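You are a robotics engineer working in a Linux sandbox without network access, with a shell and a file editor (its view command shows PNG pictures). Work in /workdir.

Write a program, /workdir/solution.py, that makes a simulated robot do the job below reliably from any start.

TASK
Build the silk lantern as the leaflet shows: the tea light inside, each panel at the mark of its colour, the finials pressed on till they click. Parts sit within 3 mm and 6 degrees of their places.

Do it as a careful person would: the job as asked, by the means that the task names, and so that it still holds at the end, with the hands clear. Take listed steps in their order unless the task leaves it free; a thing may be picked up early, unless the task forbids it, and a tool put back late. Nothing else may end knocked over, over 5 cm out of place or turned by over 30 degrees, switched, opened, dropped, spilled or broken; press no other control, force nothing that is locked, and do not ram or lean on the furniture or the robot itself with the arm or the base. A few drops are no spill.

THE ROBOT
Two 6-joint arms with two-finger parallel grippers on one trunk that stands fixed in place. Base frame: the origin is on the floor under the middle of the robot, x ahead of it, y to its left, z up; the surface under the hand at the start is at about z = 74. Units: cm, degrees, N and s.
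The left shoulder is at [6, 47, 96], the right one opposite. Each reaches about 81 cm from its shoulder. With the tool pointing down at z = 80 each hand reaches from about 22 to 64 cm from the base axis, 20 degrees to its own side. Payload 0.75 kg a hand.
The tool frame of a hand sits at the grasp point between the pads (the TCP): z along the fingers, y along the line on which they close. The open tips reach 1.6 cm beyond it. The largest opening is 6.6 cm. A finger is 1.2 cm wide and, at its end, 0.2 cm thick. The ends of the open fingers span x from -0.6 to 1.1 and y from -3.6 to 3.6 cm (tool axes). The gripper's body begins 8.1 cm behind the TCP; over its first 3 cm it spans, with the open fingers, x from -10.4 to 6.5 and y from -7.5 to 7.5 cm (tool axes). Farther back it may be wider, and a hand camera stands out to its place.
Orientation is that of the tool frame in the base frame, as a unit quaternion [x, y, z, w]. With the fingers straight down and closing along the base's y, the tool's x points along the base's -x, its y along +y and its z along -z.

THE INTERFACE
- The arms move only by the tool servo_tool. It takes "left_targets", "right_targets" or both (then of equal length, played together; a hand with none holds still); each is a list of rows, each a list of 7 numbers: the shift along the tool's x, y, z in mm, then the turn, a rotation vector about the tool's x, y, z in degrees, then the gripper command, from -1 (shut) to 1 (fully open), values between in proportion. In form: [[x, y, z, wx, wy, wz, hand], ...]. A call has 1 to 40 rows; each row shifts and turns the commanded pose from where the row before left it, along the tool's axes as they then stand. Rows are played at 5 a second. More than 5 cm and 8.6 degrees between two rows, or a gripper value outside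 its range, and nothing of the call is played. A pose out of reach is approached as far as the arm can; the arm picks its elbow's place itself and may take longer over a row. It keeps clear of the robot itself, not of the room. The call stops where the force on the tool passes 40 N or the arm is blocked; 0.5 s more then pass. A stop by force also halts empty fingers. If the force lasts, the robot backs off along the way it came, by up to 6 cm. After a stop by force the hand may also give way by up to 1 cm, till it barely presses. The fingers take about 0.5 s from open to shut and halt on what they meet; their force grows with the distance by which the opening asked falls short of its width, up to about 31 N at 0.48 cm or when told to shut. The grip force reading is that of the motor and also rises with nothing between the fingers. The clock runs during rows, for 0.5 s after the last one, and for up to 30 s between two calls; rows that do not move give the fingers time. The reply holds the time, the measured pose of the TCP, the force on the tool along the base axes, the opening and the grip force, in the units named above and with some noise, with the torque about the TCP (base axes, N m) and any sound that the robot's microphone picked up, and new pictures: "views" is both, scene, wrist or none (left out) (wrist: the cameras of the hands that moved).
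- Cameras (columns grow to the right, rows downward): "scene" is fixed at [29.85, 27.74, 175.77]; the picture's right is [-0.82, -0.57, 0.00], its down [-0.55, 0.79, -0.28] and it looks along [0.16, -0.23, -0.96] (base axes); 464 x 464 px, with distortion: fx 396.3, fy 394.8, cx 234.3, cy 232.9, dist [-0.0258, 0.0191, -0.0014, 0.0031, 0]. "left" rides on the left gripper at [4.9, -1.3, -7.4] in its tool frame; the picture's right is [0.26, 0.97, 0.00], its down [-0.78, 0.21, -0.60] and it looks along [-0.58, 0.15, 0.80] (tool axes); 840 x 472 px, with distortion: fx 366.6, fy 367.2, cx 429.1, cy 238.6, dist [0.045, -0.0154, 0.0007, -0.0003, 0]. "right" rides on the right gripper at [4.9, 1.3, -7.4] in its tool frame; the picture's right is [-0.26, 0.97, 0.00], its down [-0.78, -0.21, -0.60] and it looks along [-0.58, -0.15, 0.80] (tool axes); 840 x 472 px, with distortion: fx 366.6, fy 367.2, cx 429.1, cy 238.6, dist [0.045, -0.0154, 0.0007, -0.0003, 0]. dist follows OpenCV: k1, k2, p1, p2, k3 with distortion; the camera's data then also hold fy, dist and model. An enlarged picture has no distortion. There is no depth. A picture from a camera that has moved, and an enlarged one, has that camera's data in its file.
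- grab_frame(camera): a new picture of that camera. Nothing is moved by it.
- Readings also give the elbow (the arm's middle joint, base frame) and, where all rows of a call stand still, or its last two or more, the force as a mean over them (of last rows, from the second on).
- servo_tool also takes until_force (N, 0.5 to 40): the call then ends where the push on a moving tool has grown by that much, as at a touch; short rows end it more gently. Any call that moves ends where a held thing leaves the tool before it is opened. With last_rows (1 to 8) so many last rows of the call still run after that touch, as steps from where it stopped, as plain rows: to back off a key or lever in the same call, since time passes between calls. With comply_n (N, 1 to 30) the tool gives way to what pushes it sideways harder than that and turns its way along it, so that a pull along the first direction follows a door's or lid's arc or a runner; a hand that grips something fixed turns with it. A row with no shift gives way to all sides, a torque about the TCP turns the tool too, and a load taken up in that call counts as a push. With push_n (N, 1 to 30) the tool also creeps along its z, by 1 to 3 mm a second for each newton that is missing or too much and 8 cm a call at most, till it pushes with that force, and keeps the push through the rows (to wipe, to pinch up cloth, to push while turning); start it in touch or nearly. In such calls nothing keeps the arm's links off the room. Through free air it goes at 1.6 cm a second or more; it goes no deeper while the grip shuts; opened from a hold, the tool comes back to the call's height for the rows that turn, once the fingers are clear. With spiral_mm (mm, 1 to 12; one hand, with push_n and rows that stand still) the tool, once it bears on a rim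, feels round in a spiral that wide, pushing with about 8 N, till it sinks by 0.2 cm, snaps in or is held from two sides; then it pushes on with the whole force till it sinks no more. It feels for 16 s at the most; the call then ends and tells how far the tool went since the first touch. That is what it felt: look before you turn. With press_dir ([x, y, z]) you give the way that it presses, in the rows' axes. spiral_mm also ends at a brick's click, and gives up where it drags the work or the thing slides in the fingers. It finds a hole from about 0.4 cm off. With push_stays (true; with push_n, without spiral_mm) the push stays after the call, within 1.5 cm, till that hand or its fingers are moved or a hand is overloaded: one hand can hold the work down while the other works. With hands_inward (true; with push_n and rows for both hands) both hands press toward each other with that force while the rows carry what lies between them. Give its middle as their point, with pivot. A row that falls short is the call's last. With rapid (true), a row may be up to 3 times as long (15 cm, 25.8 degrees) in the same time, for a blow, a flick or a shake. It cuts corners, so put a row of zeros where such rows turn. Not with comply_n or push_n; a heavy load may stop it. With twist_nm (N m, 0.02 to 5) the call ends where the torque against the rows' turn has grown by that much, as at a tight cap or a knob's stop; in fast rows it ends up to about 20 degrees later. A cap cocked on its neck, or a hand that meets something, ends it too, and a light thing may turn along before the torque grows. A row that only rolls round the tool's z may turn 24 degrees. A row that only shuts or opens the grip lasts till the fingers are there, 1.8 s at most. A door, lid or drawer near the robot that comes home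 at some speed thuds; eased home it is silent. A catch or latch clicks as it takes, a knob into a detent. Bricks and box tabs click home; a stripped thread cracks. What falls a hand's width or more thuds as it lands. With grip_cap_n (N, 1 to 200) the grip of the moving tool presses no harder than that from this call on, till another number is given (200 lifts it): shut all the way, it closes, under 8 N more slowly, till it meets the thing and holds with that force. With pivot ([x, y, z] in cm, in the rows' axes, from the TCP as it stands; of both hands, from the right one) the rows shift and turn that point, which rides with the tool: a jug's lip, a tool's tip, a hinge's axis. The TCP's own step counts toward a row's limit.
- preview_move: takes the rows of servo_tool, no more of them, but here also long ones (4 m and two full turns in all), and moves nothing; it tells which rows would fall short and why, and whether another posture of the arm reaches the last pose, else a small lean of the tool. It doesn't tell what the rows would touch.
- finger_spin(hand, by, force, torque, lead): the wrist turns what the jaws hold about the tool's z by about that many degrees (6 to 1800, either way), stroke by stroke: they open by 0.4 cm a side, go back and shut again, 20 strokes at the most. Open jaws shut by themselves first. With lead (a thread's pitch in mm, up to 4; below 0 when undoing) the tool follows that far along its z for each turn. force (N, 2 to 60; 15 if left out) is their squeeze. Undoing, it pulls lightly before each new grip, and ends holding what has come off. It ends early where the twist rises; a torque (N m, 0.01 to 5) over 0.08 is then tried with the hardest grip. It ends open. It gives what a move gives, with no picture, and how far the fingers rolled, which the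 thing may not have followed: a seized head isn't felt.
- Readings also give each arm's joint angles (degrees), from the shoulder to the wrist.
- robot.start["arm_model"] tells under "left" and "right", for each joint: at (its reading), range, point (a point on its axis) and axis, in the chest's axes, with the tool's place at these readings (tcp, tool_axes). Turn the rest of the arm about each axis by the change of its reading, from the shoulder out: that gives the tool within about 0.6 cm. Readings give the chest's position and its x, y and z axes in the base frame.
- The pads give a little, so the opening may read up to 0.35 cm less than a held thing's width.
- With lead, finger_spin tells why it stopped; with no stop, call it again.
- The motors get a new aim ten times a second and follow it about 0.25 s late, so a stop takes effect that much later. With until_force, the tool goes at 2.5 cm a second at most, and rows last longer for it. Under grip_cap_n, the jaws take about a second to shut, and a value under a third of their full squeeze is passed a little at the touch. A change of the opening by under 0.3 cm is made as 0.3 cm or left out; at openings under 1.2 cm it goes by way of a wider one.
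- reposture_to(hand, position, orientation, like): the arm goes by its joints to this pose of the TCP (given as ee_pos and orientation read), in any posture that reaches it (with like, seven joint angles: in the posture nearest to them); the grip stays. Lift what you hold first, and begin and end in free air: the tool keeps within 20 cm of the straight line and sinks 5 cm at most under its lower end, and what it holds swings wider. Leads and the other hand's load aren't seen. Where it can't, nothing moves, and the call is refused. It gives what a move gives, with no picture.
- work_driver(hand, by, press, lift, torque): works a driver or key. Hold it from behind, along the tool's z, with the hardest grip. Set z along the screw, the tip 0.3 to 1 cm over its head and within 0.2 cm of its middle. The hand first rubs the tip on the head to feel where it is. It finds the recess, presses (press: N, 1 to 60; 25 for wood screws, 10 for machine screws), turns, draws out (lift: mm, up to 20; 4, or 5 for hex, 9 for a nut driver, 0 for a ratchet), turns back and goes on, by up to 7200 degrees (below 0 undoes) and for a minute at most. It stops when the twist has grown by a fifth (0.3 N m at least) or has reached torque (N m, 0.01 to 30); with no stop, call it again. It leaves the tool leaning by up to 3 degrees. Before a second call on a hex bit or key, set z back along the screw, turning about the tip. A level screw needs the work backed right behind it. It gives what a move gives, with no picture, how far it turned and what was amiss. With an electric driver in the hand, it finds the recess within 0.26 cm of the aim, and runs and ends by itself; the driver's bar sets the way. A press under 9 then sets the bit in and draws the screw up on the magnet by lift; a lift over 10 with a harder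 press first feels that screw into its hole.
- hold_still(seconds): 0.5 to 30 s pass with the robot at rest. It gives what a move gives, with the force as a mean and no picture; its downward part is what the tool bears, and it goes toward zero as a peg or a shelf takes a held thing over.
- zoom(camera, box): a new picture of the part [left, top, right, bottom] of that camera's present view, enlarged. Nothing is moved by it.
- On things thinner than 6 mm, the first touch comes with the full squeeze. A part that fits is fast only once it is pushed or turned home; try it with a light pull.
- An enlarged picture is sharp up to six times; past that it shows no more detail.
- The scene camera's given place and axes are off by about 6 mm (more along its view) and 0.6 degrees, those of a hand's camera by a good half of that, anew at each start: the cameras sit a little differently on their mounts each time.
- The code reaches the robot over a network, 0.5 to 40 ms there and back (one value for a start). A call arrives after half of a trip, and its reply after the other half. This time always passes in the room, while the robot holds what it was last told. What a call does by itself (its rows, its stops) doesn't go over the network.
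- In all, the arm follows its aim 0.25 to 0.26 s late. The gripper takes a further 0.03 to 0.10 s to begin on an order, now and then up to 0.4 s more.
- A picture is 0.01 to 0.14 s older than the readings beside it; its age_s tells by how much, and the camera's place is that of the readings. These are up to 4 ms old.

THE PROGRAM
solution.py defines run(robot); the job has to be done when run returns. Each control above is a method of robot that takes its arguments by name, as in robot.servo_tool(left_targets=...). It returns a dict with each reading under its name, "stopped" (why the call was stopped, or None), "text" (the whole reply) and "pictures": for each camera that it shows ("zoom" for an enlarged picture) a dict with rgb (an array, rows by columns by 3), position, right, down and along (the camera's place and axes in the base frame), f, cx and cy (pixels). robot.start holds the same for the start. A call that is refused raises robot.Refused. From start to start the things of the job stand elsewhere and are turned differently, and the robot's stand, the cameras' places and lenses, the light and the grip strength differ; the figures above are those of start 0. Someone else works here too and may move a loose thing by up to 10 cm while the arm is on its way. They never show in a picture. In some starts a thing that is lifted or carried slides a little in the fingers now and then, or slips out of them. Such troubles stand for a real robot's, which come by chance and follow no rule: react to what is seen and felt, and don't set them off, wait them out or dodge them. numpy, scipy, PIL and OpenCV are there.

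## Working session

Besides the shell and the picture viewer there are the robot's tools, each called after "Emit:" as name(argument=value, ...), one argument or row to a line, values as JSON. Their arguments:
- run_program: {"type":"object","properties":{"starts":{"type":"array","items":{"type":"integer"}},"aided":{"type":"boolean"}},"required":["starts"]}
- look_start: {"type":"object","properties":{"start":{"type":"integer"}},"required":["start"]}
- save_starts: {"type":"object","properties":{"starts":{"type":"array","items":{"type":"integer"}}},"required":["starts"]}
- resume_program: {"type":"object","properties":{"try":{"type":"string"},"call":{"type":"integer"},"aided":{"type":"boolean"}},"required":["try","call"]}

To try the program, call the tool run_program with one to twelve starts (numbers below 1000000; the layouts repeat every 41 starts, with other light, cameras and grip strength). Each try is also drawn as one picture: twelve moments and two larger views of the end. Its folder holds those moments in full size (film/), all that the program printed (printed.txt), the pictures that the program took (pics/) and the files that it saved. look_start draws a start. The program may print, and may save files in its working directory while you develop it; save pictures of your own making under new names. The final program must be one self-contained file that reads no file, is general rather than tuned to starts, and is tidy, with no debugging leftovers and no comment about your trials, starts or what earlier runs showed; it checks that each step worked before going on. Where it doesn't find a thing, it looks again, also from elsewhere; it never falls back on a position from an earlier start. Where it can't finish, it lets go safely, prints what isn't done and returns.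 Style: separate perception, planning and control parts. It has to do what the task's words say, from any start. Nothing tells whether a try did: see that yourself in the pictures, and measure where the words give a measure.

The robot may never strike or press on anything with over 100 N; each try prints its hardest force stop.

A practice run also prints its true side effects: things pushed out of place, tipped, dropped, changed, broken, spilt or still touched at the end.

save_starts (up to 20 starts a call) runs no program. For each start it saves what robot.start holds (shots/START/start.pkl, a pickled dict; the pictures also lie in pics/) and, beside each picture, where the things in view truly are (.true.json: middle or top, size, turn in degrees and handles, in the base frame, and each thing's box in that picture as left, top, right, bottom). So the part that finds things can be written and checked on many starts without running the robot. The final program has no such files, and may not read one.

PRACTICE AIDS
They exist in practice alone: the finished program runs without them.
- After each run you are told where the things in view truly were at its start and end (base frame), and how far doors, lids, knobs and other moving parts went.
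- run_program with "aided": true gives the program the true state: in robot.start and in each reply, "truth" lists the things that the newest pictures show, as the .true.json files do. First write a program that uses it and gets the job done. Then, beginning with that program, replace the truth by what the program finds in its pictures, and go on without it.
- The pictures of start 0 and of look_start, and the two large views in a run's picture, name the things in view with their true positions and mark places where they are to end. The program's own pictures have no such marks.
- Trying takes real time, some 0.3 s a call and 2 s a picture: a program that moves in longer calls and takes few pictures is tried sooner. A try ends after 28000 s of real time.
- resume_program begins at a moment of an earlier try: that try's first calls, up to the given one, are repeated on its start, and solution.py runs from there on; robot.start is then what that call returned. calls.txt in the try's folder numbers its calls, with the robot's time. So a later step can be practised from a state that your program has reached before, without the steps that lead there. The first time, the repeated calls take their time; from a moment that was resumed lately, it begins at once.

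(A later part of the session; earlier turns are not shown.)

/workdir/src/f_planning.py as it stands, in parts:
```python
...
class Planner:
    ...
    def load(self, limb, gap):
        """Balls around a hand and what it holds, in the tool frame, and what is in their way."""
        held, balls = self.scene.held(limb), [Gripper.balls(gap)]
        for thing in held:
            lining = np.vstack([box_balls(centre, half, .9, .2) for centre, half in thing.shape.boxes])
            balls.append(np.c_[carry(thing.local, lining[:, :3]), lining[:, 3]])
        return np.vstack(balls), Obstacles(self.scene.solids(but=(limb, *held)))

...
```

```bash
cd /workdir && cat src/g_control.py; cat dev/mk.sh dev/rec.py dev/ed.py dev/dv.py
```

```text
# =============================================================================
# Control
# =============================================================================

class Arm:
    """Moves one arm. Each joint is commanded ahead of its goal by what its friction holds back."""

    # How far the command leads each joint while that moves down and while it moves up.
    LEADS = np.array([[-.18, -2.3, -.6, -.07, -.27, -.1], [.18, 0, .3, .07, .2, .1]]) * DEG
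    WAIST_SLACK = .06 * DEG

    def __init__(self, robot, scene, limb):
        self.robot, self.scene, self.limb = robot, scene, limb
        self.leads, self.senses = self.LEADS.copy(), np.zeros(6, int)
        self.opening, self.command, self.clicked = Gripper.OPEN, limb.joints, False

    def synchronise(self):
        """Makes the robot's commanded pose a known one."""
        kinematics, self.command = self.limb.kinematics, self.limb.joints
        pose = kinematics.tool(self.command)
        self.scene.read(self.robot.reposture_to(
            hand=self.limb.name, position=pose[:3, 3].tolist(),
            orientation=Rotation.from_matrix(pose[:3, :3]).as_quat().tolist(),
            like=kinematics.to_readings(self.command).tolist()))

    def lead(self, joints):
        lead = self.leads[self.senses, range(6)]
        reach = norm(self.limb.kinematics.wrist(self.limb.kinematics.tool(joints))[:2])
        lead[1] -= (reach - 50) * (.045, .015)[self.senses[1]] * DEG
        return lead

    def play(self, commands, **options):
        """Sends joint commands as rows. The reply to the last call is returned."""
        kinematics, steps = self.limb.kinematics, []
        for before, after in zip([self.command, *commands], commands):
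            size = np.abs(step_between(kinematics.tool(before), kinematics.tool(after)))
            count = 1 + int(max(norm(size[:3]) / 4.7, norm(size[3:]) / (8.2 * DEG)))
            steps += list(np.linspace(before, after, count + 1)[1:])
        for first in range(0, len(steps), 40):
            rows = []
            for joints in steps[first:first + 40]:
                step = inverse(kinematics.tool(self.command)) @ kinematics.tool(joints)
                rows.append(np.r_[10 * step[:3, 3], rotvec(step[:3, :3]) / DEG,
                                  2 * self.opening / Gripper.OPEN - 1].tolist())
                self.command = joints
            reply = self.robot.servo_tool(**{self.limb.name + "_targets": rows}, **options)
            self.scene.read(reply)
            self.clicked |= "click" in reply["text"].lower()
            if reply["stopped"] or np.abs(self.command - self.limb.joints).max() > 6 * DEG:
                self.synchronise()
                return {**reply, "stopped": reply["stopped"] or "fell short"}
        return reply

    def follow(self, path, carry_on=False, **options):
        """Takes the joints along a path, one posture a row. False if the move was stopped.

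        To carry on is to keep the present lead in every joint that does not turn back.
        """
        before = turning_points = self.limb.joints
        commands, bias = [], carry_on * (self.command - before - self.lead(before))
        for joints in path:
            ahead = (joints - turning_points) * (2 * self.senses - 1)
            reverse = ahead < -.05 * DEG
            self.senses = np.where(reverse, 1 - self.senses, self.senses)
            turning_points = np.where(reverse | (ahead > 0), joints, turning_points)
            bias = np.where(reverse, 0, bias)
            commands.append(joints + self.lead(joints) + bias)
        if self.play(commands, **options)["stopped"]:
            return False
        error = self.command - self.limb.joints - self.lead(self.limb.joints)
        error = .6 * np.clip(error, -.6 * DEG, .6 * DEG) * ((self.limb.joints - before) * (2 * self.senses - 1) > .15 * DEG)
        self.leads[self.senses, range(6)] += error
        self.leads[1 - self.senses, range(6)] += error / 2
        return True

    @staticmethod
    def eased(seconds):
        """The parts of a move that are done after each row, with a soft start and end."""
        count = max(1, int(np.ceil(5 * seconds)))
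        times = np.arange(1, count + 1) / count
        return (times + 3 * times * times * (3 - 2 * times)) / 4

    def travel(self, postures, speed=13.):
        """Goes through joint postures, pausing at each of them."""
        path, here = [], self.limb.joints
        for posture in postures:
            step = step_between(self.limb.tool_at(here), self.limb.tool_at(posture))
            seconds = .4 + max(norm(step[:3]) / speed, np.abs(posture - here).max() / (30 * DEG))
            path += [here + part * (posture - here) for part in self.eased(seconds)] + [posture]
            here = posture
        if not self.follow(path):
            raise Trouble("the arm met something on its way")

    def glide(self, goal, speed=4., **options):
        """Moves the tool in a straight line. False if the move was stopped."""
        start = self.limb.tool.pose()
        step = step_between(start, goal)
        parts = self.eased(.2 + (norm(step[:3]) + 10 * norm(step[3:])) / speed)
        path = self.limb.joints_for(np.array([nudged(start, part * step) for part in parts]))
        if np.isnan(path).any():
            raise Trouble("out of reach")
        return self.follow(path, **options)

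    def shift(self, shift, rows=1, **options):
        """Shifts the command without turning it."""
        kinematics = self.limb.kinematics
        start = kinematics.tool(self.command)
        path = kinematics.solve(np.array([shifted(start, shift * (k + 1) / rows) for k in range(rows)]))
        if np.isnan(path).any():
            raise Trouble("out of reach")
        return not self.play(path, **options)["stopped"]

    def hover(self, node, goal, *heights):
        """Takes what rides with the tool through some heights over a pose."""
        tool = goal @ inverse(node.pose()) @ self.limb.tool.pose()
        for k, height in enumerate(heights):
            if not self.glide(self.limb.above(tool, height), carry_on=k > 0):
                raise Trouble("the hand met something")

    def home_in(self, node, goal, tolerance):
        """Lowers what rides with the tool to just over a pose, by small shifts that close the gap.

        The elbow's friction turns a shift outward into a drop inward, so the way leads inward only.
        """
        limb, restarts = self.limb, 0
        for _ in range(70):
            outward, sideways, reach = limb.bearings()
            error = step_between(node.pose(), goal)
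            out, side, height = error[:3] @ outward, error[:3] @ sideways, -error[2]
            allowed = tolerance * (1 + restarts / 4)
            aligned = np.hypot(out, side) < allowed
            self.note("home", np.r_[out * 10, side * 10, height * 10, error[3:] / DEG].round(1))
            if aligned and -.1 < height < .22:
                return height
            give = .7 * max((limb.kinematics.wrist(limb.tool.pose())[2]) / reach, 0)
            if height < .08 or out > .8 * allowed + give * (height - .15) or norm(error[3:]) > (1 + restarts / 3) * DEG:
                restarts += 1
                self.hover(node, goal, 2.5, 1.3)
                continue
            descent = np.clip(height - (.12 if aligned else .35) + 2 * min(out, 0), 0, .25)
            slack = max(self.WAIST_SLACK - np.sign(side) * (self.command - limb.joints)[0], 0) * reach
            self.shift(outward * np.clip(.7 * out, -.12, give * descent) - EZ * descent
                       + sideways * (.8 * side + np.sign(side) * slack * (abs(side) > allowed / 2)))
        raise Trouble("the hand does not settle")

    def reach(self, goal):
        """Lowers the tool from just over a pose onto it; there is no need to hit it exactly."""
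        for _ in range(6):
            error = step_between(self.limb.tool.pose(), goal)[:3]
            self.note("reach", (error * 10).round(1))
            if error[2] > -.08:
                return
            outward = self.limb.bearings()[0]
            error -= outward * (max(error @ outward, 0) + .3 * min(error @ outward, 0))
            if not self.shift(error * (.8, .8, .8 if error[2] > -.3 else .55), 2):
                raise Trouble("the hand met something")

    def stroke(self, depth, speed=1., **options):
        """Moves the command straight down, and tells how far the tool has followed."""
        start = self.limb.tool.pose()
        self.shift(-EZ * depth, 1 + int(abs(depth) / speed * 5), **options)
        return (start - self.limb.tool.pose())[2, 3]

    def note(self, *words):
        pass

    def grip(self, opening, **options):
        self.opening = opening
        self.play([self.command] * 2, **options)

    def picture(self):
        return self.play([self.command], views="wrist")["pictures"][self.limb.name]
#!/bin/bash
# builds a development solution.py
cd /workdir
cat src/*.py dev/rec.py > solution.py
cat >> solution.py <<EOT

def run(robot):
    r=REC[0]=Recorder(robot);hooks()
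    S=int(os.getcwd().split('start')[-1])
    if 1000<=S<3000:
        to_do=Builder.to_do;Builder.to_do=lambda s:[t for t in to_do(s) if t[0].kind in (('finial',) if S<2000 else ('post','panel'))]
    try:
        b=Builder(r);b.build();b.finish()
    except Exception:traceback.print_exc(file=open('notes.txt','a'));print('EXC')
    finally:r.save()
EOT
python -c "import solution"

import pickle, time, os, io, traceback
class Recorder:
    """Development wrapper: logs every call with its pictures."""
    def __init__(s,robot):
        s.r=robot; s.Refused=robot.Refused; s.start=robot.start; s.log=[]; s.t0=time.time(); s.inside=0; s.first=0; s.npic=0; s.keep('start',{},robot.start)
    def keep(s,name,kw,rep):
        d={k:v for k,v in rep.items() if k!='pictures'}
        d['pictures']={c:{**{k:v for k,v in p.items() if k!='rgb'},'file':os.path.abspath('raw_%04d_%s.png'%(s.first+len(s.log),c))} for c,p in rep.get('pictures',{}).items()}
        for c,p in rep.get('pictures',{}).items():cv2.imwrite(d['pictures'][c]['file'],p['rgb'][:,:,::-1],[cv2.IMWRITE_PNG_COMPRESSION,1])
        s.log.append((name,kw,d)); s.last=d
    def __getattr__(s,name):
        def call(**kw):
            t=time.time(); rep=getattr(s.r,name)(**kw); rep['real']=time.time()-t; s.inside+=rep['real']; s.keep(name,kw,rep); s.npic+=len(rep.get('pictures',{}))
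            if rep.get('stopped'):say('STOPPED',rep['stopped'])
            extra=[l for l in rep['text'].split('\n') if not l.startswith(('t:','left','right','chest','stopped'))]
            if extra:say('TEXT',*extra)
            return rep
        return call
    def count(s):return s.first+len(s.log)-1
    def save(s):
        pickle.dump(s.log,open('log.pkl','wb')); print('calls',s.count(),'pictures',s.npic,'t',s.last.get('t'),'real %.0f s, in calls %.0f s'%(time.time()-s.t0,s.inside))
REC=[None]
def say(*w):
    r=REC[0]
    with open('notes.txt','a') as f:print('%d t%s'%(r.count(),r.last.get('t')) if r else '',*[np.array2string(x,precision=2,suppress_small=True,max_line_width=200).replace('\n','') if isinstance(x,np.ndarray) else round(float(x),2) if isinstance(x,float) else x for x in w],file=f)
class Saver(pickle.Pickler):
    def persistent_id(s,o):
        if isinstance(o,Recorder):return ('robot',)
        if isinstance(o,type) and globals().get(o.__name__) is o and o is not Rotation:return ('class',o.__name__)
    def reducer_override(s,o):
        if type(o).__name__=='View':
            d={k:v for k,v in vars(o).items() if k not in('linear','distances')};d['distances']=None
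            return copyreg.__newobj__,(type(o),),d
        return NotImplemented
import copyreg
class Loader(pickle.Unpickler):
    def persistent_load(s,p):return REC[0] if p[0]=='robot' else globals()[p[1]]
def checkpoint(b,tag):
    n=REC[0].count();say('CHECKPOINT',tag)
    with open('state_%d.pkl'%n,'wb') as f:Saver(f).dump(b)
def restore(path):
    b=Loader(open(path,'rb')).load()
    for v in [*b.views,*b.eyes.lenses.values()]:v.linear=(65535*(np.arange(256)/255)**2.2).astype(np.uint16)[v.rgb]
    for v in b.eyes.lenses.values():
        if not hasattr(v,'reference'):v.reference=(cv2.transform(v.log_rgb(),FEATURES)-v.colour)[0,0].astype(np.float32)
    if REC[0]:REC[0].first=int(path.split('_')[-1][:-4])
    return b
def overlay(eyes,view,thing,fitter,fit):
    if not getattr(eyes,'tracing',0):return
    sc=eyes.scene;cam=view.limb.camera
    if not hasattr(view,'canvas'):view.canvas=view.rgb[:,:,::-1].copy();view.number=getattr(view,'shot',REC[0].count())
    if fit:
        fitter.refine(fit.pose,fit.pose,np.eye(6)*1e-10)
        for p,h in zip(*fitter.debug[:2]):cv2.circle(view.canvas,tuple(np.round(p*16).astype(int).tolist()),12,(0,255,0) if h>.4 else (0,0,255),-1,cv2.LINE_AA,4)
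        e=step_between(thing.pose(),cam.pose()@fit.pose)
        say('  fit',thing.name,'m %.2f seen %.0f like %.2f sur %.0f'%(fit.matched,fit.seen,fitter.likeness(fit.pose[None],True)[0][0],sc.surprise(cam,thing,fit)),np.r_[e[:3]*10,e[3:]/DEG].round(1))
    else:say('  fit',thing.name,'none')
    cv2.imwrite('fit_%04d.jpg'%view.number,view.canvas)
def hooks():
    Arm.note=lambda s,*w:say(*w);Builder.note=lambda s,*w:checkpoint(s,'') if w[0]=='CHECKPOINT' else say(*w);Eyes.note=overlay;track=Eyes.track
    def traced(s,*a,**k):
        s.tracing=1
        try:return track(s,*a,**k)
        finally:s.tracing=0
    Eyes.track=traced
    play=Arm.play
    def played(s,commands,**o):
        c,j=s.command,s.limb.joints;r=play(s,commands,**o)
        if 0:say('  J',len(commands),'cmd',(s.command-c)/DEG,'got',(s.limb.joints-j)/DEG,'lag',(s.command-s.limb.joints)/DEG)
        return r
    Arm.play=played
def truth_of(name):
    return [t for t in REC[0].last.get('truth',[]) if name in t['name']]
_hooks=hooks
def hooks():
    _hooks();snap=Builder.snap
    def snapped(s,limb):
        v=snap(s,limb);v.shot=REC[0].count();return v
    Builder.snap=snapped
def sub(p,a,b,n=1):
    s=open('/workdir/src/'+p).read()
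    assert s.count(a)>=1,(p,a)
    assert n==0 or s.count(a)==n,(p,a,s.count(a))
    open('/workdir/src/'+p,'w').write(s.replace(a,b))
def cut(p,a,b,new=''):
    s=open('/workdir/src/'+p).read();i=s.index(a);j=s.index(b,i) if b else len(s)
    open('/workdir/src/'+p,'w').write(s[:i]+new+s[j:])
import sys,pickle,json,time,os
for f in sorted(os.listdir('/workdir/src')):
    if f.endswith('.py') and f[0] in os.environ.get('PARTS','abcdefgh'): exec(compile(open('/workdir/src/'+f).read(),'/workdir/src/'+f,'exec'))
np.set_printoptions(precision=3,suppress=True,linewidth=220)
def pic(p): return p if 'rgb' in p else {**p,'rgb':np.ascontiguousarray((cv2.imread(p['file']) if 'file' in p else cv2.imdecode(p['png'],1))[:,:,::-1])}
def campose(p):
    u,_,v=np.linalg.svd(np.array([p['right'],p['down'],p['along']]).T);return pose_of(p['position'],u@v)
def toolpose(r,h):return pose_of(r[h+'_ee_pos'],Rotation.from_quat(r[h+'_orientation']).as_matrix())
def loadlog(run):return pickle.load(open(f'/workdir/runs/{run}/log.pkl','rb'))
def loadstart(s):return pickle.load(open(f'/workdir/shots/{s}/start.pkl','rb'))
def truth(s):
    T={}
    for c in('scene','left','right'):
        for t in json.load(open(f'/workdir/shots/{s%41}/pics/000_{c}.true.json'))['things']:T[(t['name'],tuple(t['centre']))]=t
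    return list(T.values())
def dots(im,px,hits,z=1):
    for p,h in zip(px,hits):cv2.circle(im,tuple(np.round(((p+.5)*z-.5)*16).astype(int).tolist()),14,(0,255,0) if h>.4 else (0,0,255),-1,cv2.LINE_AA,4)
def sheet(ims,cols,out,scale=1):
    ims=list(ims);ims+=[ims[0]*0]*(-len(ims)%cols);im=np.vstack([np.hstack(ims[i:i+cols]) for i in range(0,len(ims),cols)])
    cv2.imwrite(out,im if scale==1 else cv2.resize(im,None,fx=scale,fy=scale,interpolation=cv2.INTER_AREA))
def label(im,s,y=16):cv2.putText(im,s,(4,y),0,.55,(0,0,0),3);cv2.putText(im,s,(4,y),0,.55,(255,255,0),1)
def true_pose(t,shape):
    """rough pose from a truth entry (tilt direction unknown)"""
    c=np.array(t['centre'],float);n=t['name'];yaw=t['yaw']*DEG
    if 'board' in n:return flat_pose(c[0],c[1],74,yaw+np.pi/2)
    z={'base':74,'post':c[2]-4.75,'panel':c[2]-4.5,'frame':c[2]-.4,'finial':c[2]-1.05,'light':c[2]-1.9}[n.split()[-1]]
    return flat_pose(c[0],c[1],z,yaw)
def seed(scene,T):
    left={'post':list(scene.posts),'finial':list(scene.finials)}
    for t in T:
        n=t['name'];k=n.split()[-1]
        if t['tilt']>5:continue
        th={'lantern base':scene.base,'post board':scene.boards[0],'panel board':scene.boards[1],'battery tea light':scene.light,'lantern top frame':scene.frame}.get(n)
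        if th is None:th=scene.panels[n.split()[0]] if k=='panel' else left[k].pop()
        th.put(None,true_pose(t,th.shape),doubt((.05,.05,.03),(1.5,1.5,.5) if k=='panel' else (.1,.1,.5)),doubt(.2,2))
exec(open('/workdir/dev/rec.py').read())
def last_state(run,n=None):
    ns=sorted(int(f[6:-4]) for f in os.listdir('/workdir/runs/'+run) if f.startswith('state_'));return restore('/workdir/runs/%s/state_%d.pkl'%(run,ns[-1] if n is None else ns[n]))
```

```bash
cd /workdir && cat src/h_task.py
```

```text
# =============================================================================
# Task
# =============================================================================

class Builder:
    """Does the job. What is to be done next always follows from what is known of the scene."""

    def __init__(self, robot):
        self.scene = Scene(robot.start)
        self.eyes = Eyes(self.scene)
        self.planner = Planner(self.scene, self.eyes)
        self.arms = {limb: Arm(robot, self.scene, limb) for limb in self.scene.limbs.values()}
        self.views, self.parked, self.sited = [], set(), {}
        for limb, arm in self.arms.items():
            self.eyes.view(limb, robot.start["pictures"][limb.name])
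        for arm in self.arms.values():
            arm.synchronise()

    def note(self, *words):
        pass

    # ---- Moving and looking ---------------------------------------------------------------------

    def other(self, limb):
        return next(each for each in self.arms if each is not limb)

    def apart(self, limb, goal):
        """Whether the other hand is well off to its own side of a pose."""
        return (goal - self.other(limb).tool.pose())[1, 3] * limb.kinematics.side > 22

    def go(self, limb, goal, watched=False):
        """Takes a hand to a pose by a clear way, once the other hand is aside."""
        other = self.other(limb)
        if not (watched or self.apart(limb, goal)):
            self.park(other)
        self.parked.discard(limb)
        self.arms[limb].travel(self.planner.route(limb, goal, limb.gap))

    def park(self, limb):
        if limb not in self.parked:
            aside = pose_of((30, 44 * limb.kinematics.side, 102), DOWN)
            self.arms[limb].travel(self.planner.route(limb, aside, limb.gap))
            self.parked.add(limb)

    def snap(self, limb):
        self.views = [*self.views[-11:], self.eyes.view(limb, self.arms[limb].picture())]
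        return self.views[-1]

    def look(self, limbs, *things):
        """Refines the poses of things from new pictures; one that is not there is forgotten."""
        views = [self.snap(limb) for limb in limbs]
        verdicts = [[self.eyes.track(view, thing) for thing in things] for view in views]
        for thing, seen in zip(things, zip(*verdicts)):
            if False in seen and True not in seen:
                if self.scene.holder(thing):
                    thing.loosen(3 * thing.slack)
                    raise Trouble(f"the {thing.name} has moved in the fingers")
                thing.forget()
                self.views = views
                raise Trouble(f"the {thing.name} is not where it was")

    def free_limbs(self):
        return [limb for limb in self.arms if not self.scene.held(limb)]

    def look_at(self, limb, points, weights):
        """Takes a picture of the weighted points from a new side, and tells how well each was seen."""
        tool = self.planner.viewpoint(limb, points, weights, self.views)[0]
        self.arms[limb].grip(Gripper.OPEN)
        self.go(limb, tool)
        self.snap(limb)
        return self.planner.sight(limb, tool[None], points)[0]

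    def search(self, things, rounds):
        """Looks around until all of these things are found, or for so many rounds."""
        points = table_grid(2., TABLE + 3).reshape(-1, 3)
        prior = np.exp(-((points[:, 0] - 46) / 22) ** 4 - ((points[:, 1] + 2) / 44) ** 4)
        unseen, hunches = np.ones(len(points)), []
        for attempt in range(rounds):
            missing = [thing for thing in things if not thing.known]
            if not missing:
                break
            interest = prior * (1 - .9 * self.eyes.bare_table()[::4, ::4].ravel())
            for hunch in hunches:
                interest += 10 * np.exp(-(norm((points - hunch)[:, :2], axis=1) / 2.5) ** 2) / np.sqrt(unseen + .01)
            for place in [thing.last_seen for thing in missing if thing.last_seen is not None]:
                interest += 10 * np.exp(-(norm((points - place)[:, :2], axis=1) / (8 + 3 * attempt)) ** 2)
            limbs = sorted(self.free_limbs(), key=lambda limb: limb in self.parked)
            for limb in limbs:
                own = interest / (1 + np.exp(-(points[:, 1] * limb.kinematics.side + 6) / 4))
                if len(limbs) == 1 or own @ unseen > .3 * interest @ unseen:
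                    for _ in range(4 if len(missing) > 8 else 2):
                        unseen *= 1 - .65 * self.look_at(limb, points, own * unseen)
            hunches = []
            for shape in dict.fromkeys(thing.shape for thing in missing):
                hunches += self.eyes.find([thing for thing in missing if thing.shape is shape], self.views)
            self.note("search", attempt, [thing.name for thing in things if not thing.known], np.round(hunches))

    def study(self, thing):
        """Finds a small part anew from near by, since from afar it is not plain how it lies."""
        centre, views = thing.centre(), []
        limb = min(self.free_limbs(), key=lambda limb: norm(limb.kinematics.shoulder - centre))
        thing.forget()
        eyes = [centre + 50 * EZ]
        for _ in range(3):
            stand = self.planner.outlook(limb, centre + .8 * np.eye(3), eyes, (17, 20, 24, 29), (45, 58, 71))
            if stand is not None:
                self.arms[limb].grip(Gripper.OPEN)
                self.go(limb, stand)
                views.append(self.snap(limb))
                eyes.append(limb.camera.pose()[:3, 3])
        self.eyes.find([thing], views or self.views)
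        thing.studied = thing.known
        self.note("STUDY", thing.name, centre, thing.known, thing.centre(), tilt_of(thing.pose()) / DEG, [(t.score.round(2), round(tilt_of(t.pose) / DEG)) for t in self.eyes.trials[1]], [(t["centre"], t["tilt"]) for t in truth_of(thing.name) if norm(t["centre"][:2] - centre[:2]) < 3][:1])

    # ---- Taking and letting go ------------------------------------------------------------------

    def close_in(self, thing, leg):
        """Brings the open fingers around a thing, looking at it on the way, and shuts them."""
        limb, arm, handling = leg.limb, self.arms[leg.limb], HANDLING[thing.kind]
        hold = leg.variant @ leg.grasp
        planned = thing.pose() @ hold
        arm.grip(handling.opening)
        self.go(limb, backed(planned, HOVER))
        try:
            for rise in (2., .7):
                self.look([limb], thing)
                drift = step_between(planned, thing.pose() @ hold)
                self.note("drift", drift[:3].round(2), (drift[3:] / DEG).round(1))
                if norm(drift[:3]) > 1.2 or norm(drift[3:]) > 12 * DEG:
                    raise Trouble(f"the {thing.name} lies otherwise than it seemed")
                if not arm.glide(limb.above(thing.pose() @ hold, rise), carry_on=rise < 1):
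                    raise Trouble("the hand met something")
            arm.reach(thing.pose() @ hold)
            arm.grip(0)
            self.note("gap", limb.gap)
            if not -.5 < limb.gap - handling.width < .35:
                thing.loosen(thing.slack)
                raise Trouble(f"the fingers missed the {thing.name}")
        except Trouble:
            arm.grip(handling.opening)
            arm.glide(backed(planned, HOVER))
            raise

    def let_go(self, limb, opening):
        arm = self.arms[limb]
        arm.grip(opening)
        arm.glide(backed(limb.tool.pose(), HOVER), speed=6)
        self.views = []

    def take(self, thing, leg):
        """Lifts a part clear of where it lies. The fingers square it up as they shut."""
        limb, lift = leg.limb, self.planner.lift(thing)
        self.close_in(thing, leg)
        local = inverse(limb.tool.pose()) @ thing.pose() @ leg.variant
        pads = pose_of((Gripper.PAD_MIDDLE, 0, Gripper.TIP - .7))
        squared = inverse(leg.grasp)
        error = step_between(pads, local @ inverse(squared) @ pads)
        self.note("held", np.r_[error[:3] * 10, error[3:] / DEG].round(1))
        local = nudged(pads, error * (1, 0, 1, 0, 1, 0)) @ inverse(pads) @ squared
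        offset = (local - pads)[:3, 3]
        thing.put(limb.tool, local, doubt((.1, .03, .1), (1, 2, 1), offset), doubt((.3, .03, .4), (2, 8, 2), offset))
        self.views = []
        self.arms[limb].glide(raised(limb.tool.pose(), lift + .5), speed=3)
        self.check_hold(thing, limb)

    def check_hold(self, thing, limb):
        if limb.gap < max(HANDLING[thing.kind].width - .5, .1):
            thing.forget()
            self.views = []
            raise Trouble(f"the {thing.name} has slipped out of the fingers")

    def slide_base(self, leg, shifts):
        base, limb, arm = self.scene.base, leg.limb, self.arms[leg.limb]
        self.close_in(base, leg)
        tool = limb.tool.pose()
        tools = [shifted(tool, shift + EZ * .3) for shift in (shifts[0], *shifts, shifts[-1])]
        arm.follow(limb.joints_for(np.array([between(a, b, part) for a, b in zip(tools, tools[1:]) for part in (.5, 1)])))
        arm.glide(shifted(tool, shifts[-1]))
        offset = (leg.target - limb.tool.pose())[:3, 3] * (1, 1, 0)
        base.put(None, leg.target, doubt((.5, .5, .02), (.1, .1, 8), offset), base.slack)
        self.let_go(limb, Gripper.OPEN)
        self.look([limb], base)
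        self.note("slid", step_between(leg.target, base.pose()))

    def site_base(self, kind):
        """Slides the base to where the arms reach it well in this step, unless it stands there already."""
        base = self.scene.base
        if kind not in self.sited or norm(step_between(self.sited[kind], base.pose()) * (1, 1, 1, 10, 10, 10)) > 2.5:
            jobs = [(thing, seat, 1 if thing.kind == kind else .5) for things in self.to_do()
                    for thing, seat in zip(things, self.seats(things)) if thing.known]
            for _ in range(2):
                plan = self.planner.sliding(jobs)
                if not plan:
                    break
                self.note("slide", plan[0].limb.name, plan[0].target[:2, 3], yaw_of(plan[0].target) / DEG, plan[0].cost)
                self.slide_base(*plan)
            self.sited = {kind: base.pose()}

    def set_down(self, thing, leg):
        """Stands a held part on the table."""
        limb, arm = leg.limb, self.arms[leg.limb]
        self.go(limb, limb.above(leg.target @ inverse(thing.local), APPROACH + .5))
        self.check_hold(thing, limb)
        self.look([limb], thing)
        arm.hover(thing, leg.target, APPROACH, .8)
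        arm.reach(raised(leg.target, .1) @ inverse(thing.local))
        self.note("down", arm.stroke((thing.pose() - leg.target)[2, 3] + .3))
        pose = thing.pose()
        thing.put(None, flat_pose(*pose[:2, 3], TABLE, yaw_of(pose)), doubt((.2, .2, .1), (.2, .2, 3)),
                  doubt((.4, .4, .1), (.2, .2, 5)))
        self.let_go(limb, HANDLING[thing.kind].opening)

    # ---- Putting in -----------------------------------------------------------------------------

    def neighbours(self, thing, seat):
        """The posts between which a panel goes, or the frame onto which a finial goes."""
        near = {"panel": self.scene.posts, "finial": [self.scene.frame]}.get(thing.kind, ())
        return [each for each in near if self.scene.is_seated(each) and norm((each.local - seat)[:2, 3]) < 8]

    def mouth(self, thing, seat):
        """The pose at which a part first meets the lantern."""
        pose, posts = raised(self.scene.base.pose() @ seat, HANDLING[thing.kind].entry), self.neighbours(thing, seat)
        if len(posts) < 2:
            return pose
        grooves = [carry(inverse(pose) @ post.pose(), [carry(quarter, (.9, 0, POST_HEIGHT * (post.pose()[2, 2] > 0)))
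                                                       for quarter in QUARTERS]) for post in posts]
        a, b = (points[norm(points, axis=1).argmin()] for points in grooves)
        return pose @ flat_pose(*(a + b)[:2] / 2, 0, np.arctan((a - b)[1] / (a - b)[0]))

    def watch(self, thing, limbs, seat):
        """Measures a held part against its seat."""
        self.check_hold(thing, limbs[-1])
        self.look(limbs, self.scene.base, *self.neighbours(thing, seat), thing)

    def jostle(self, thing, seat):
        """After a touch, the lantern and the part in the fingers may lie a little otherwise."""
        self.scene.base.loosen(doubt((.08, .08, 0), (0, 0, .5)))
        for neighbour in self.neighbours(thing, seat):
            neighbour.loosen(.05 * neighbour.slack)
        thing.loosen(.05 * thing.slack)

    def post_watch(self, thing, limb, seat):
        """Sets the free hand where its camera sees a part go in, if that is of use and can be done."""
        watcher, mouth = self.other(limb), self.mouth(thing, seat)
        tools = [raised(mouth, height) @ inverse(thing.local) for height in (0, 5, -HANDLING[thing.kind].entry)]
        rim = thing.shape.point[thing.shape.point[:, 2] < 2.5]
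        stand = None if thing.kind == "light" else self.planner.outlook(
            watcher, carry(raised(mouth, 1.), rim[::len(rim) // 20]), [(tools[0] @ limb.camera.local)[:3, 3]],
            (19, 24, 30), (25, 38, 50), [(Gripper.boxes(limb.gap), tool) for tool in tools])
        if stand is None:
            self.park(watcher)
            return []
        self.note("watch", stand[:3, 3], stand[:3, 2])
        if norm(stand - watcher.tool.pose()) > 1e-6:
            self.arms[watcher].grip(Gripper.OPEN)
            self.go(watcher, stand)
        return [watcher]

    def thread(self, thing, limbs, seat):
        """One attempt to start a held part on its rods, in its grooves or in its recess."""
        arm, handling = self.arms[limbs[-1]], HANDLING[thing.kind]
        arm.hover(thing, self.mouth(thing, seat), 1.3)
        self.watch(thing, limbs, seat)
        mouth = self.mouth(thing, seat)
        left = arm.home_in(thing, mouth, handling.play)
        free = arm.limb.force[2]
        for depth in (left + .15, .2, .2, .2, .2):
            arm.stroke(depth)
            error, resisted = step_between(mouth, thing.pose()), arm.limb.force[2] > free + 4.5
            self.note("thread", np.r_[error[:3] * 10, error[3:] / DEG].round(1), arm.limb.force, free)
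            if resisted or error[2] < -.28:
                break
        self.jostle(thing, seat)
        if error[2] > (-.38 if resisted else -.28):
            return False
        depth = min(.9, handling.entry - .1)
        arm.stroke(max(depth + error[2], .05))
        self.watch(thing, limbs, seat)
        error = step_between(self.mouth(thing, seat), thing.pose())
        self.note("entered", np.r_[error[:3] * 10, error[3:] / DEG].round(1), arm.limb.force)
        return error[2] < -.55 * depth and norm(error[:2]) < .3 and norm(error[3:5]) < 3 * DEG

    def lower(self, thing, limbs, seat):
        """Lowers a started part onto its seat, and tells whether it has got there."""
        arm, entry = self.arms[limbs[-1]], HANDLING[thing.kind].entry
        for _ in range(3):
            goal = raised(self.mouth(thing, seat), -entry)
            height = (thing.pose() - goal)[2, 3]
            for k, rest in enumerate(np.linspace(height, .5, 1 + int((height + .5) / 1.8))[1:]):
                arm.glide(raised(goal, rest) @ inverse(thing.local), speed=3, carry_on=k > 0, until_force=25)
                error = step_between(raised(goal, rest), thing.pose())
                self.note("down", np.r_[error[:3] * 10, error[3:] / DEG].round(1), arm.limb.force)
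                if error[2] > .8:
                    break
            free = arm.limb.force[2]
            for _ in range(6):
                height = (thing.pose() - goal)[2, 3]
                if height < -.15 or arm.limb.force[2] > free + 6:
                    break
                arm.stroke(np.clip(height, .2, .5))
            self.jostle(thing, seat)
            self.watch(thing, limbs, seat)
            error = step_between(self.scene.base.pose() @ seat, thing.pose())
            self.note("lowered", np.r_[error[:3] * 10, error[3:] / DEG].round(1), arm.limb.force)
            if error[2] < (.4 if thing.kind == "finial" else .2):
                return True
        return False

    def press(self, thing, limb):
        """Pushes a finial down till it clicks, and eases off again."""
        arm, pushed = self.arms[limb], 0
        while pushed < 1.5 and not arm.clicked:
            pushed += .2 - arm.stroke(.2)
            self.note("press", thing.pose()[2, 3] - TABLE, pushed, limb.force, arm.clicked)
            if norm(limb.force) > 36:
                break
        arm.stroke(-pushed)

    def put_in(self, thing, limb, seat):
        """Takes a held part to its seat and lets go of it there."""
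        arm, handling = self.arms[limb], HANDLING[thing.kind]
        limbs = [*self.post_watch(thing, limb, seat), limb]
        for height in sorted({max(ROD_TOP + 1 - seat[2, 3] - handling.entry, APPROACH + .5), APPROACH + .5}, reverse=True):
            self.go(limb, limb.above(self.mouth(thing, seat) @ inverse(thing.local), height), watched=True)
            self.watch(thing, limbs[-1:] if thing.kind == "light" else limbs, seat)
        for _ in range(8):
            arm.clicked, seated = False, False
            try:
                seated = self.thread(thing, limbs, seat) and self.lower(thing, limbs, seat)
            finally:
                if not seated:
                    depth = (self.mouth(thing, seat) - thing.pose())[2, 3]
                    arm.glide(raised(limb.tool.pose(), depth + APPROACH + .5), speed=3)
            if seated:
                break
        else:
            raise Trouble(f"the {thing.name} does not go in")
        if thing.kind == "finial":
            self.press(thing, limb)
        self.jostle(thing, seat)
        self.eyes.seat(thing, seat)
        self.let_go(limb, handling.opening)
        self.look(limbs, self.scene.base, *self.neighbours(thing, seat), thing)
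        self.note("RESULT", thing.name, np.array(self.scene.offset(thing, seat)) / (.1, DEG), [(t["centre"], t["yaw"], t["tilt"]) for t in truth_of(thing.name) if norm(t["centre"][:2] - thing.centre()[:2]) < 3][:1])

    # ---- The leaflet ----------------------------------------------------------------------------

    def advance(self, things, seat):
        """Carries one of several like parts to a seat, or to a stop on the way there."""
        scene, plans = self.scene, []
        for thing in [thing for thing in things if thing.parent] or things:
            with suppress(Trouble):
                plans.append((self.planner.carrying(thing, [scene.base.pose() @ seat]), thing))
        if not plans:
            self.sited = {}
            raise Trouble(f"no way to bring a {things[0].name} to its place")
        leg, thing = min(plans, key=lambda plan: plan[0].cost)
        self.note("PLAN", thing.name, thing.centre(), leg.limb.name, "tilt", np.arcsin(leg.grasp[0, 2]) / -DEG, leg.grasp[:3, 3], leg.goal, leg.cost)
        if not scene.holder(thing):
            self.take(thing, leg)
            leg = self.planner.carrying(thing, [scene.base.pose() @ seat])
        if leg.goal is None:
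            self.set_down(thing, leg)
        else:
            self.put_in(thing, leg.limb, inverse(scene.base.pose()) @ leg.target)

    def to_do(self):
        """The parts that are not in place, step by step as the leaflet names them."""
        scene = self.scene
        steps = [[scene.light], scene.posts, list(scene.panels.values()), [scene.frame], scene.finials]
        return [loose for step in steps if (loose := [thing for thing in step if not scene.is_seated(thing)])]

    def seats(self, things):
        """The seats for some like parts: a panel's is at its mark, and of the others the farthest come first."""
        scene, kind = self.scene, things[0].kind
        if kind != "panel":
            return sorted(scene.free_seats(kind), key=lambda seat: -(scene.base.pose() @ seat)[:2, 3] @ (1, 1))
        colours = self.eyes.mark_colours()
        return [SEATS[kind][colours.index(panel.name.split()[0])] for panel in things if colours]

    def step(self, things):
        """Does the next bit of a step of the leaflet."""
        scene, kind = self.scene, things[0].kind
        holding = [thing for thing in things if scene.holder(thing)]
        self.search([scene.base] + ([] if holding else things), 4)
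        things = [thing for thing in things if thing.known and not scene.is_seated(thing)]
        if not (scene.base.known and things):
            raise Trouble(f"the {kind if scene.base.known else 'base'} is not to be found")
        if kind == "panel":
            things = [min(things, key=lambda panel: (not panel.parent, panel.centre()[0]))]
        if not self.seats(things):
            self.inspect()
            raise Trouble("the colours of the marks are in doubt")
        if not holding:
            self.site_base(kind)
            for thing in things:
                if thing.shape.round and not thing.studied:
                    return self.study(thing)
        return self.advance(things, self.seats(things)[0])

    def inspect(self):
        """Looks the lantern over from both sides."""
        scene = self.scene
        points = carry(scene.base.pose(), [seat[:3, 3] for kind in ("panel", "finial") for seat in SEATS[kind]])
        for limb in self.free_limbs():
            self.look_at(limb, points, np.ones(len(points)))
            for thing in (scene.base, *filter(scene.is_seated, scene.things)):
                self.eyes.track(self.views[-1], thing)

    def build(self):
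        """Works till all is in place or too much has gone wrong."""
        scene, troubles = self.scene, 0
        with suppress(Trouble):
            self.search([scene.base, scene.frame, *scene.panels.values(), scene.light, *scene.posts, *scene.finials], 4)
        for _ in range(70):
            self.note("CHECKPOINT")
            if not self.to_do() or troubles > 8:
                break
            before = sum(map(len, self.to_do()))
            try:
                self.step(self.to_do()[0])
                if not self.to_do():
                    self.inspect()
            except Trouble as trouble:
                print(f"Trouble: {trouble}")
                self.note("TROUBLE", trouble)
                troubles += 1
            if sum(map(len, self.to_do())) < before:
                troubles = 0

    def finish(self):
        """Puts down what is still held, takes the hands away and tells what is not done."""
        for limb in self.arms:
            with suppress(Trouble):
                for thing in self.scene.held(limb):
                    self.set_down(thing, self.planner.carrying(thing, self.planner.stops(thing)))
            with suppress(Trouble):
                self.park(limb)
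        left = [thing.name for step in self.to_do() for thing in step]
        print("Not in place: " + ", ".join(left) if left else "The lantern is built.")
```

```bash
cd /workdir && ls runs | tr '\n' ' '; grep -l spiral runs/*/calls.txt 2>/dev/null; grep -l spiral -r dev tmp --include=*.py; python - <<'E'
import pickle
L=pickle.load(open('runs/025_start1025/log.pkl','rb'))
for n,k,d in L:
    if 'snap' in d.get('text',''):
        print(d.keys());print(d['text']);break
E
cat tmp/t23.py; grep STUDY runs/025*/notes.txt | cut -c1-330
```

```text
004_start0 005_start0 006_start0 007_start1 009_start2 009_start20 010_start2 010_start20 011_start20 012_start0 012_start24 012_start37 012_start6 013_start0 013_start24 013_start37 014_start0 015_start0 016_start0 017_start0 018_start0 019_start0 020_start0 021_start0 022_start0 022_start1 023_start0 023_start3 023_start4 023_start5 024_start0 024_start5 025_start1025 025_start1031 025_start1040 dict_keys(['stopped', 'text', 't', 'left_ee_pos', 'left_orientation', 'left_wrist_force', 'left_torque', 'left_finger_gap', 'left_grasp_force', 'left_joint angles', 'left_elbow', 'right_ee_pos', 'right_orientation', 'right_wrist_force', 'right_torque', 'right_finger_gap', 'right_grasp_force', 'right_joint angles', 'right_elbow', "right joints allow a turn about the tool's z of", 'chest position', 'chest axes', 'heard', 'truth', 'real', 'pictures'])
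t: 677.1
left_ee_pos: [37.31, 15.72, 95.39]
left_orientation: [0.584, 0.697, -0.363, 0.204]
left_wrist_force: [0.2, 0.1, 0.0]
left_torque: [-0.02, -0.03, 0.01]
left_finger_gap: 6.61
left_grasp_force: 0.0
left_joint angles: [25.7, 12.3, 0.0, 109.0, 58.0, 59.5, -86.0]
left_elbow: [16.99, 41.7, 123.99]
right_ee_pos: [36.75, 6.32, 87.48]
right_orientation: [0.705, 0.658, 0.212, -0.162]
right_wrist_force: [-1.0, -4.1, 10.6]
right_torque: [-0.21, 0.13, 0.05]
right_finger_gap: 1.62
right_grasp_force: 33.4
right_joint angles: [56.1, 40.2, 0.0, 70.2, 18.4, 42.3, 139.4]
right_elbow: [19.32, -27.23, 115.11]
right joints allow a turn about the tool's z of: [30.0, -310.0]
chest position: [0.01, 0.0, 96.0]
chest axes: [[1.0, 0.0, 0.0001], [0.0, 1.0, 0.0001], [-0.0001, -0.0001, 1.0]]
heard: snap
exec(open('/workdir/dev/dv.py').read())
ims=[]
for run,n in(('025_start1025',93),('025_start1040',85),('025_start1040',94),('025_start1031',None)):
    if n is None:
        print(*[l[:260] for l in open(f'runs/{run}/notes.txt') if 'STUDY' in l and '74.9' in l]);n=[int(l.split()[0]) for l in open(f'runs/{run}/notes.txt') if 'STUDY' in l and '125)]' in l[-12:]][0]
    b=restore('runs/%s/state_%d.pkl'%(run,n));sc=b.scene;th=b.eyes.trials[0]
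    for v in b.views[-3:]:
        with b.eyes.back_to(v):
            cam=v.limb.camera;c=v.project(carry(inverse(cam.pose()),th.centre()));x,y=(c-(50,45)).astype(int).clip(0);z=4
            im=cv2.resize(v.rgb[y:y+90,x:x+100,::-1],None,fx=z,fy=z,interpolation=cv2.INTER_CUBIC)
            f=b.eyes.fitter(v,th);p=sc.expect(cam,th)[0];idx=f.samples(p)[0];px=f.traces(p,idx)[0];dots(im,px-(x,y),np.ones(len(px)),z)
            ims.append(im)
sheet([ims[3*c+r] for r in range(3) for c in range(4)],4,'tmp/a.png')
runs/025_start1025/notes.txt:66 t176.9 STUDY finial [ 52.06 -28.76  75.03] True [ 52.06 -29.    75.88] 0.0 [(np.float64(1.14), 0), (np.float64(0.86), 85), (np.float64(0.85), 89), (np.float64(0.84), 89), (np.float64(0.78), 88), (np.float64(0.46), 92), (np.float64(0.15), 125), (np.float64(0.15), 125)] [([52.0, -28.4, 75.8], 0)]
runs/025_start1025/notes.txt:75 t202.7 STUDY finial [ 56.66 -30.48  74.76] True [ 56.58 -30.65  75.91] 0.01 [(np.float64(1.13), 0), (np.float64(0.84), 95), (np.float64(0.83), 88), (np.float64(0.57), 90), (np.float64(0.52), 88), (np.float64(0.51), 90), (np.float64(0.16), 125)] [([56.6, -29.9, 75.8], 0)]
runs/025_start1025/notes.txt:84 t225.7 STUDY finial [ 52.56 -36.45  74.68] True [ 52.56 -36.47  75.93] 0.0 [(np.float64(1.16), 0), (np.float64(0.54), 98), (np.float64(0.53), 90), (np.float64(0.51), 91), (np.float64(0.17), 90), (np.float64(0.16), 125), (np.float64(0.16), 125), (np.float64(0.16), 125)] [([52.6, -35.8, 75.8], 0)]
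runs/025_start1025/notes.txt:93 t250.9 STUDY finial [ 60.56 -36.69  74.49] False [ 60.56 -36.69  74.49] 89.4 [(np.float64(0.47), 102), (np.float64(0.18), 0), (np.float64(0.18), 0), (np.float64(0.17), 0), (np.float64(0.17), 90), (np.float64(0.16), 90), (np.float64(0.16), 90), (np.float64(0.15), 125)] [([60.7, -35.8, 74.9], 90)]
runs/025_start1025/notes.txt:108 t289.4 STUDY finial [ 60.54 -36.58  74.87] True [ 60.64 -36.65  74.94] 88.86 [(np.float64(0.89), 89), (np.float64(0.88), 90), (np.float64(0.75), 137), (np.float64(0.41), 118), (np.float64(0.18), 0), (np.float64(0.18), 0), (np.float64(0.18), 0), (np.float64(0.17), 90)] [([60.7, -35.8, 74.9], 90)]
runs/025_start1031/notes.txt:52 t143.1 STUDY finial [ 60.63 -29.51  74.97] True [ 60.61 -29.43  74.88] 0.01 [(np.float64(1.17), 0), (np.float64(1.03), 0), (np.float64(0.45), 126), (np.float64(0.18), 90), (np.float64(0.17), 90), (np.float64(0.16), 90), (np.float64(0.16), 125), (np.float64(0.16), 125)] [([60.4, -29.8, 75.0], 0)]
runs/025_start1031/notes.txt:61 t172.2 STUDY finial [ 46.86 -22.95  75.56] True [ 46.94 -22.93  75.78] 0.01 [(np.float64(1.15), 0), (np.float64(0.89), 91), (np.float64(0.55), 91), (np.float64(0.55), 99), (np.float64(0.15), 90), (np.float64(0.15), 125)] [([46.8, -23.2, 75.8], 0)]
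runs/025_start1031/notes.txt:72 t205.9 STUDY finial [ 53.51 -22.62  75.34] True [ 53.36 -22.5   75.7 ] 0.0 [(np.float64(1.14), 0), (np.float64(0.9), 95), (np.float64(0.87), 90), (np.float64(0.74), 120), (np.float64(0.53), 90), (np.float64(0.48), 129), (np.float64(0.18), 90), (np.float64(0.17), 90)] [([53.2, -22.8, 75.8], 0)]
runs/025_start1031/notes.txt:82 t234.8 STUDY finial [ 47.88 -33.04  74.86] False [ 47.88 -33.04  74.86] 0.01 [(np.float64(0.46), 90), (np.float64(0.19), 0), (np.float64(0.19), 0), (np.float64(0.19), 0), (np.float64(0.18), 90), (np.float64(0.18), 90), (np.float64(0.16), 125), (np.float64(0.15), 125)] [([47.6, -33.2, 74.9], 125)]
runs/025_start1031/notes.txt:97 t274.4 STUDY finial [ 47.63 -32.73  75.06] True [ 47.97 -32.95  74.82] 123.91 [(np.float64(1.07), 124), (np.float64(0.5), 0), (np.float64(0.46), 116), (np.float64(0.19), 0), (np.float64(0.19), 0), (np.float64(0.18), 90), (np.float64(0.18), 90), (np.float64(0.18), 90)] [([47.6, -33.2, 74.9], 125)]
runs/025_start1040/notes.txt:66 t181.0 STUDY finial [ 57.46 -31.13  75.17] True [ 57.27 -31.02  75.86] 0.01 [(np.float64(1.15), 0), (np.float64(0.85), 93), (np.float64(0.81), 174), (np.float64(0.79), 93), (np.float64(0.55), 99), (np.float64(0.53), 97), (np.float64(0.4), 87)] [([57.8, -31.3, 75.8], 0)]
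runs/025_start1040/notes.txt:75 t207.6 STUDY finial [ 47.8  -28.23  75.27] True [ 47.8  -28.09  75.76] 0.02 [(np.float64(1.13), 0), (np.float64(0.9), 90), (np.float64(0.83), 93), (np.float64(0.51), 91), (np.float64(0.5), 105), (np.float64(0.14), 125)] [([48.3, -28.3, 75.8], 0)]
runs/025_start1040/notes.txt:85 t231.8 STUDY finial [ 54.36 -36.43  75.18] True [ 54.41 -36.7   74.87] 89.36 [(np.float64(0.87), 90), (np.float64(0.78), 95), (np.float64(0.77), 0), (np.float64(0.16), 90), (np.float64(0.16), 90), (np.float64(0.15), 0), (np.float64(0.12), 125), (np.float64(0.12), 0)] [([54.9, -37.0, 74.9], 90)]
runs/025_start1040/notes.txt:94 t251.9 STUDY finial [ 57.73 -36.24  74.96] False [ 57.73 -36.24  74.96] 175.06 [(np.float64(0.48), 0), (np.float64(0.47), 110), (np.float64(0.43), 138), (np.float64(0.18), 0), (np.float64(0.17), 90), (np.float64(0.17), 90), (np.float64(0.16), 0), (np.float64(0.16), 90)] [([54.9, -37.0, 74.9], 90)]
runs/025_start1040/notes.txt:109 t295.4 STUDY finial [ 57.77 -36.52  75.13] True [ 58.06 -36.5   74.86] 93.51 [(np.float64(0.9), 94), (np.float64(0.82), 0), (np.float64(0.72), 93), (np.float64(0.18), 0), (np.float64(0.18), 0), (np.float64(0.17), 90), (np.float64(0.17), 90), (np.float64(0.15), 125)] [([54.9, -37.0, 74.9], 90)]
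runs/025_start1040/notes.txt:188 t432.2 STUDY finial [ 49.66 -33.58  75.08] True [ 49.64 -33.36  75.82] 0.01 [(np.float64(1.16), 0), (np.float64(0.55), 99), (np.float64(0.54), 89), (np.float64(0.53), 90), (np.float64(0.52), 98), (np.float64(0.44), 138), (np.float64(0.16), 90)] [([50.2, -33.5, 75.8], 0)]
```

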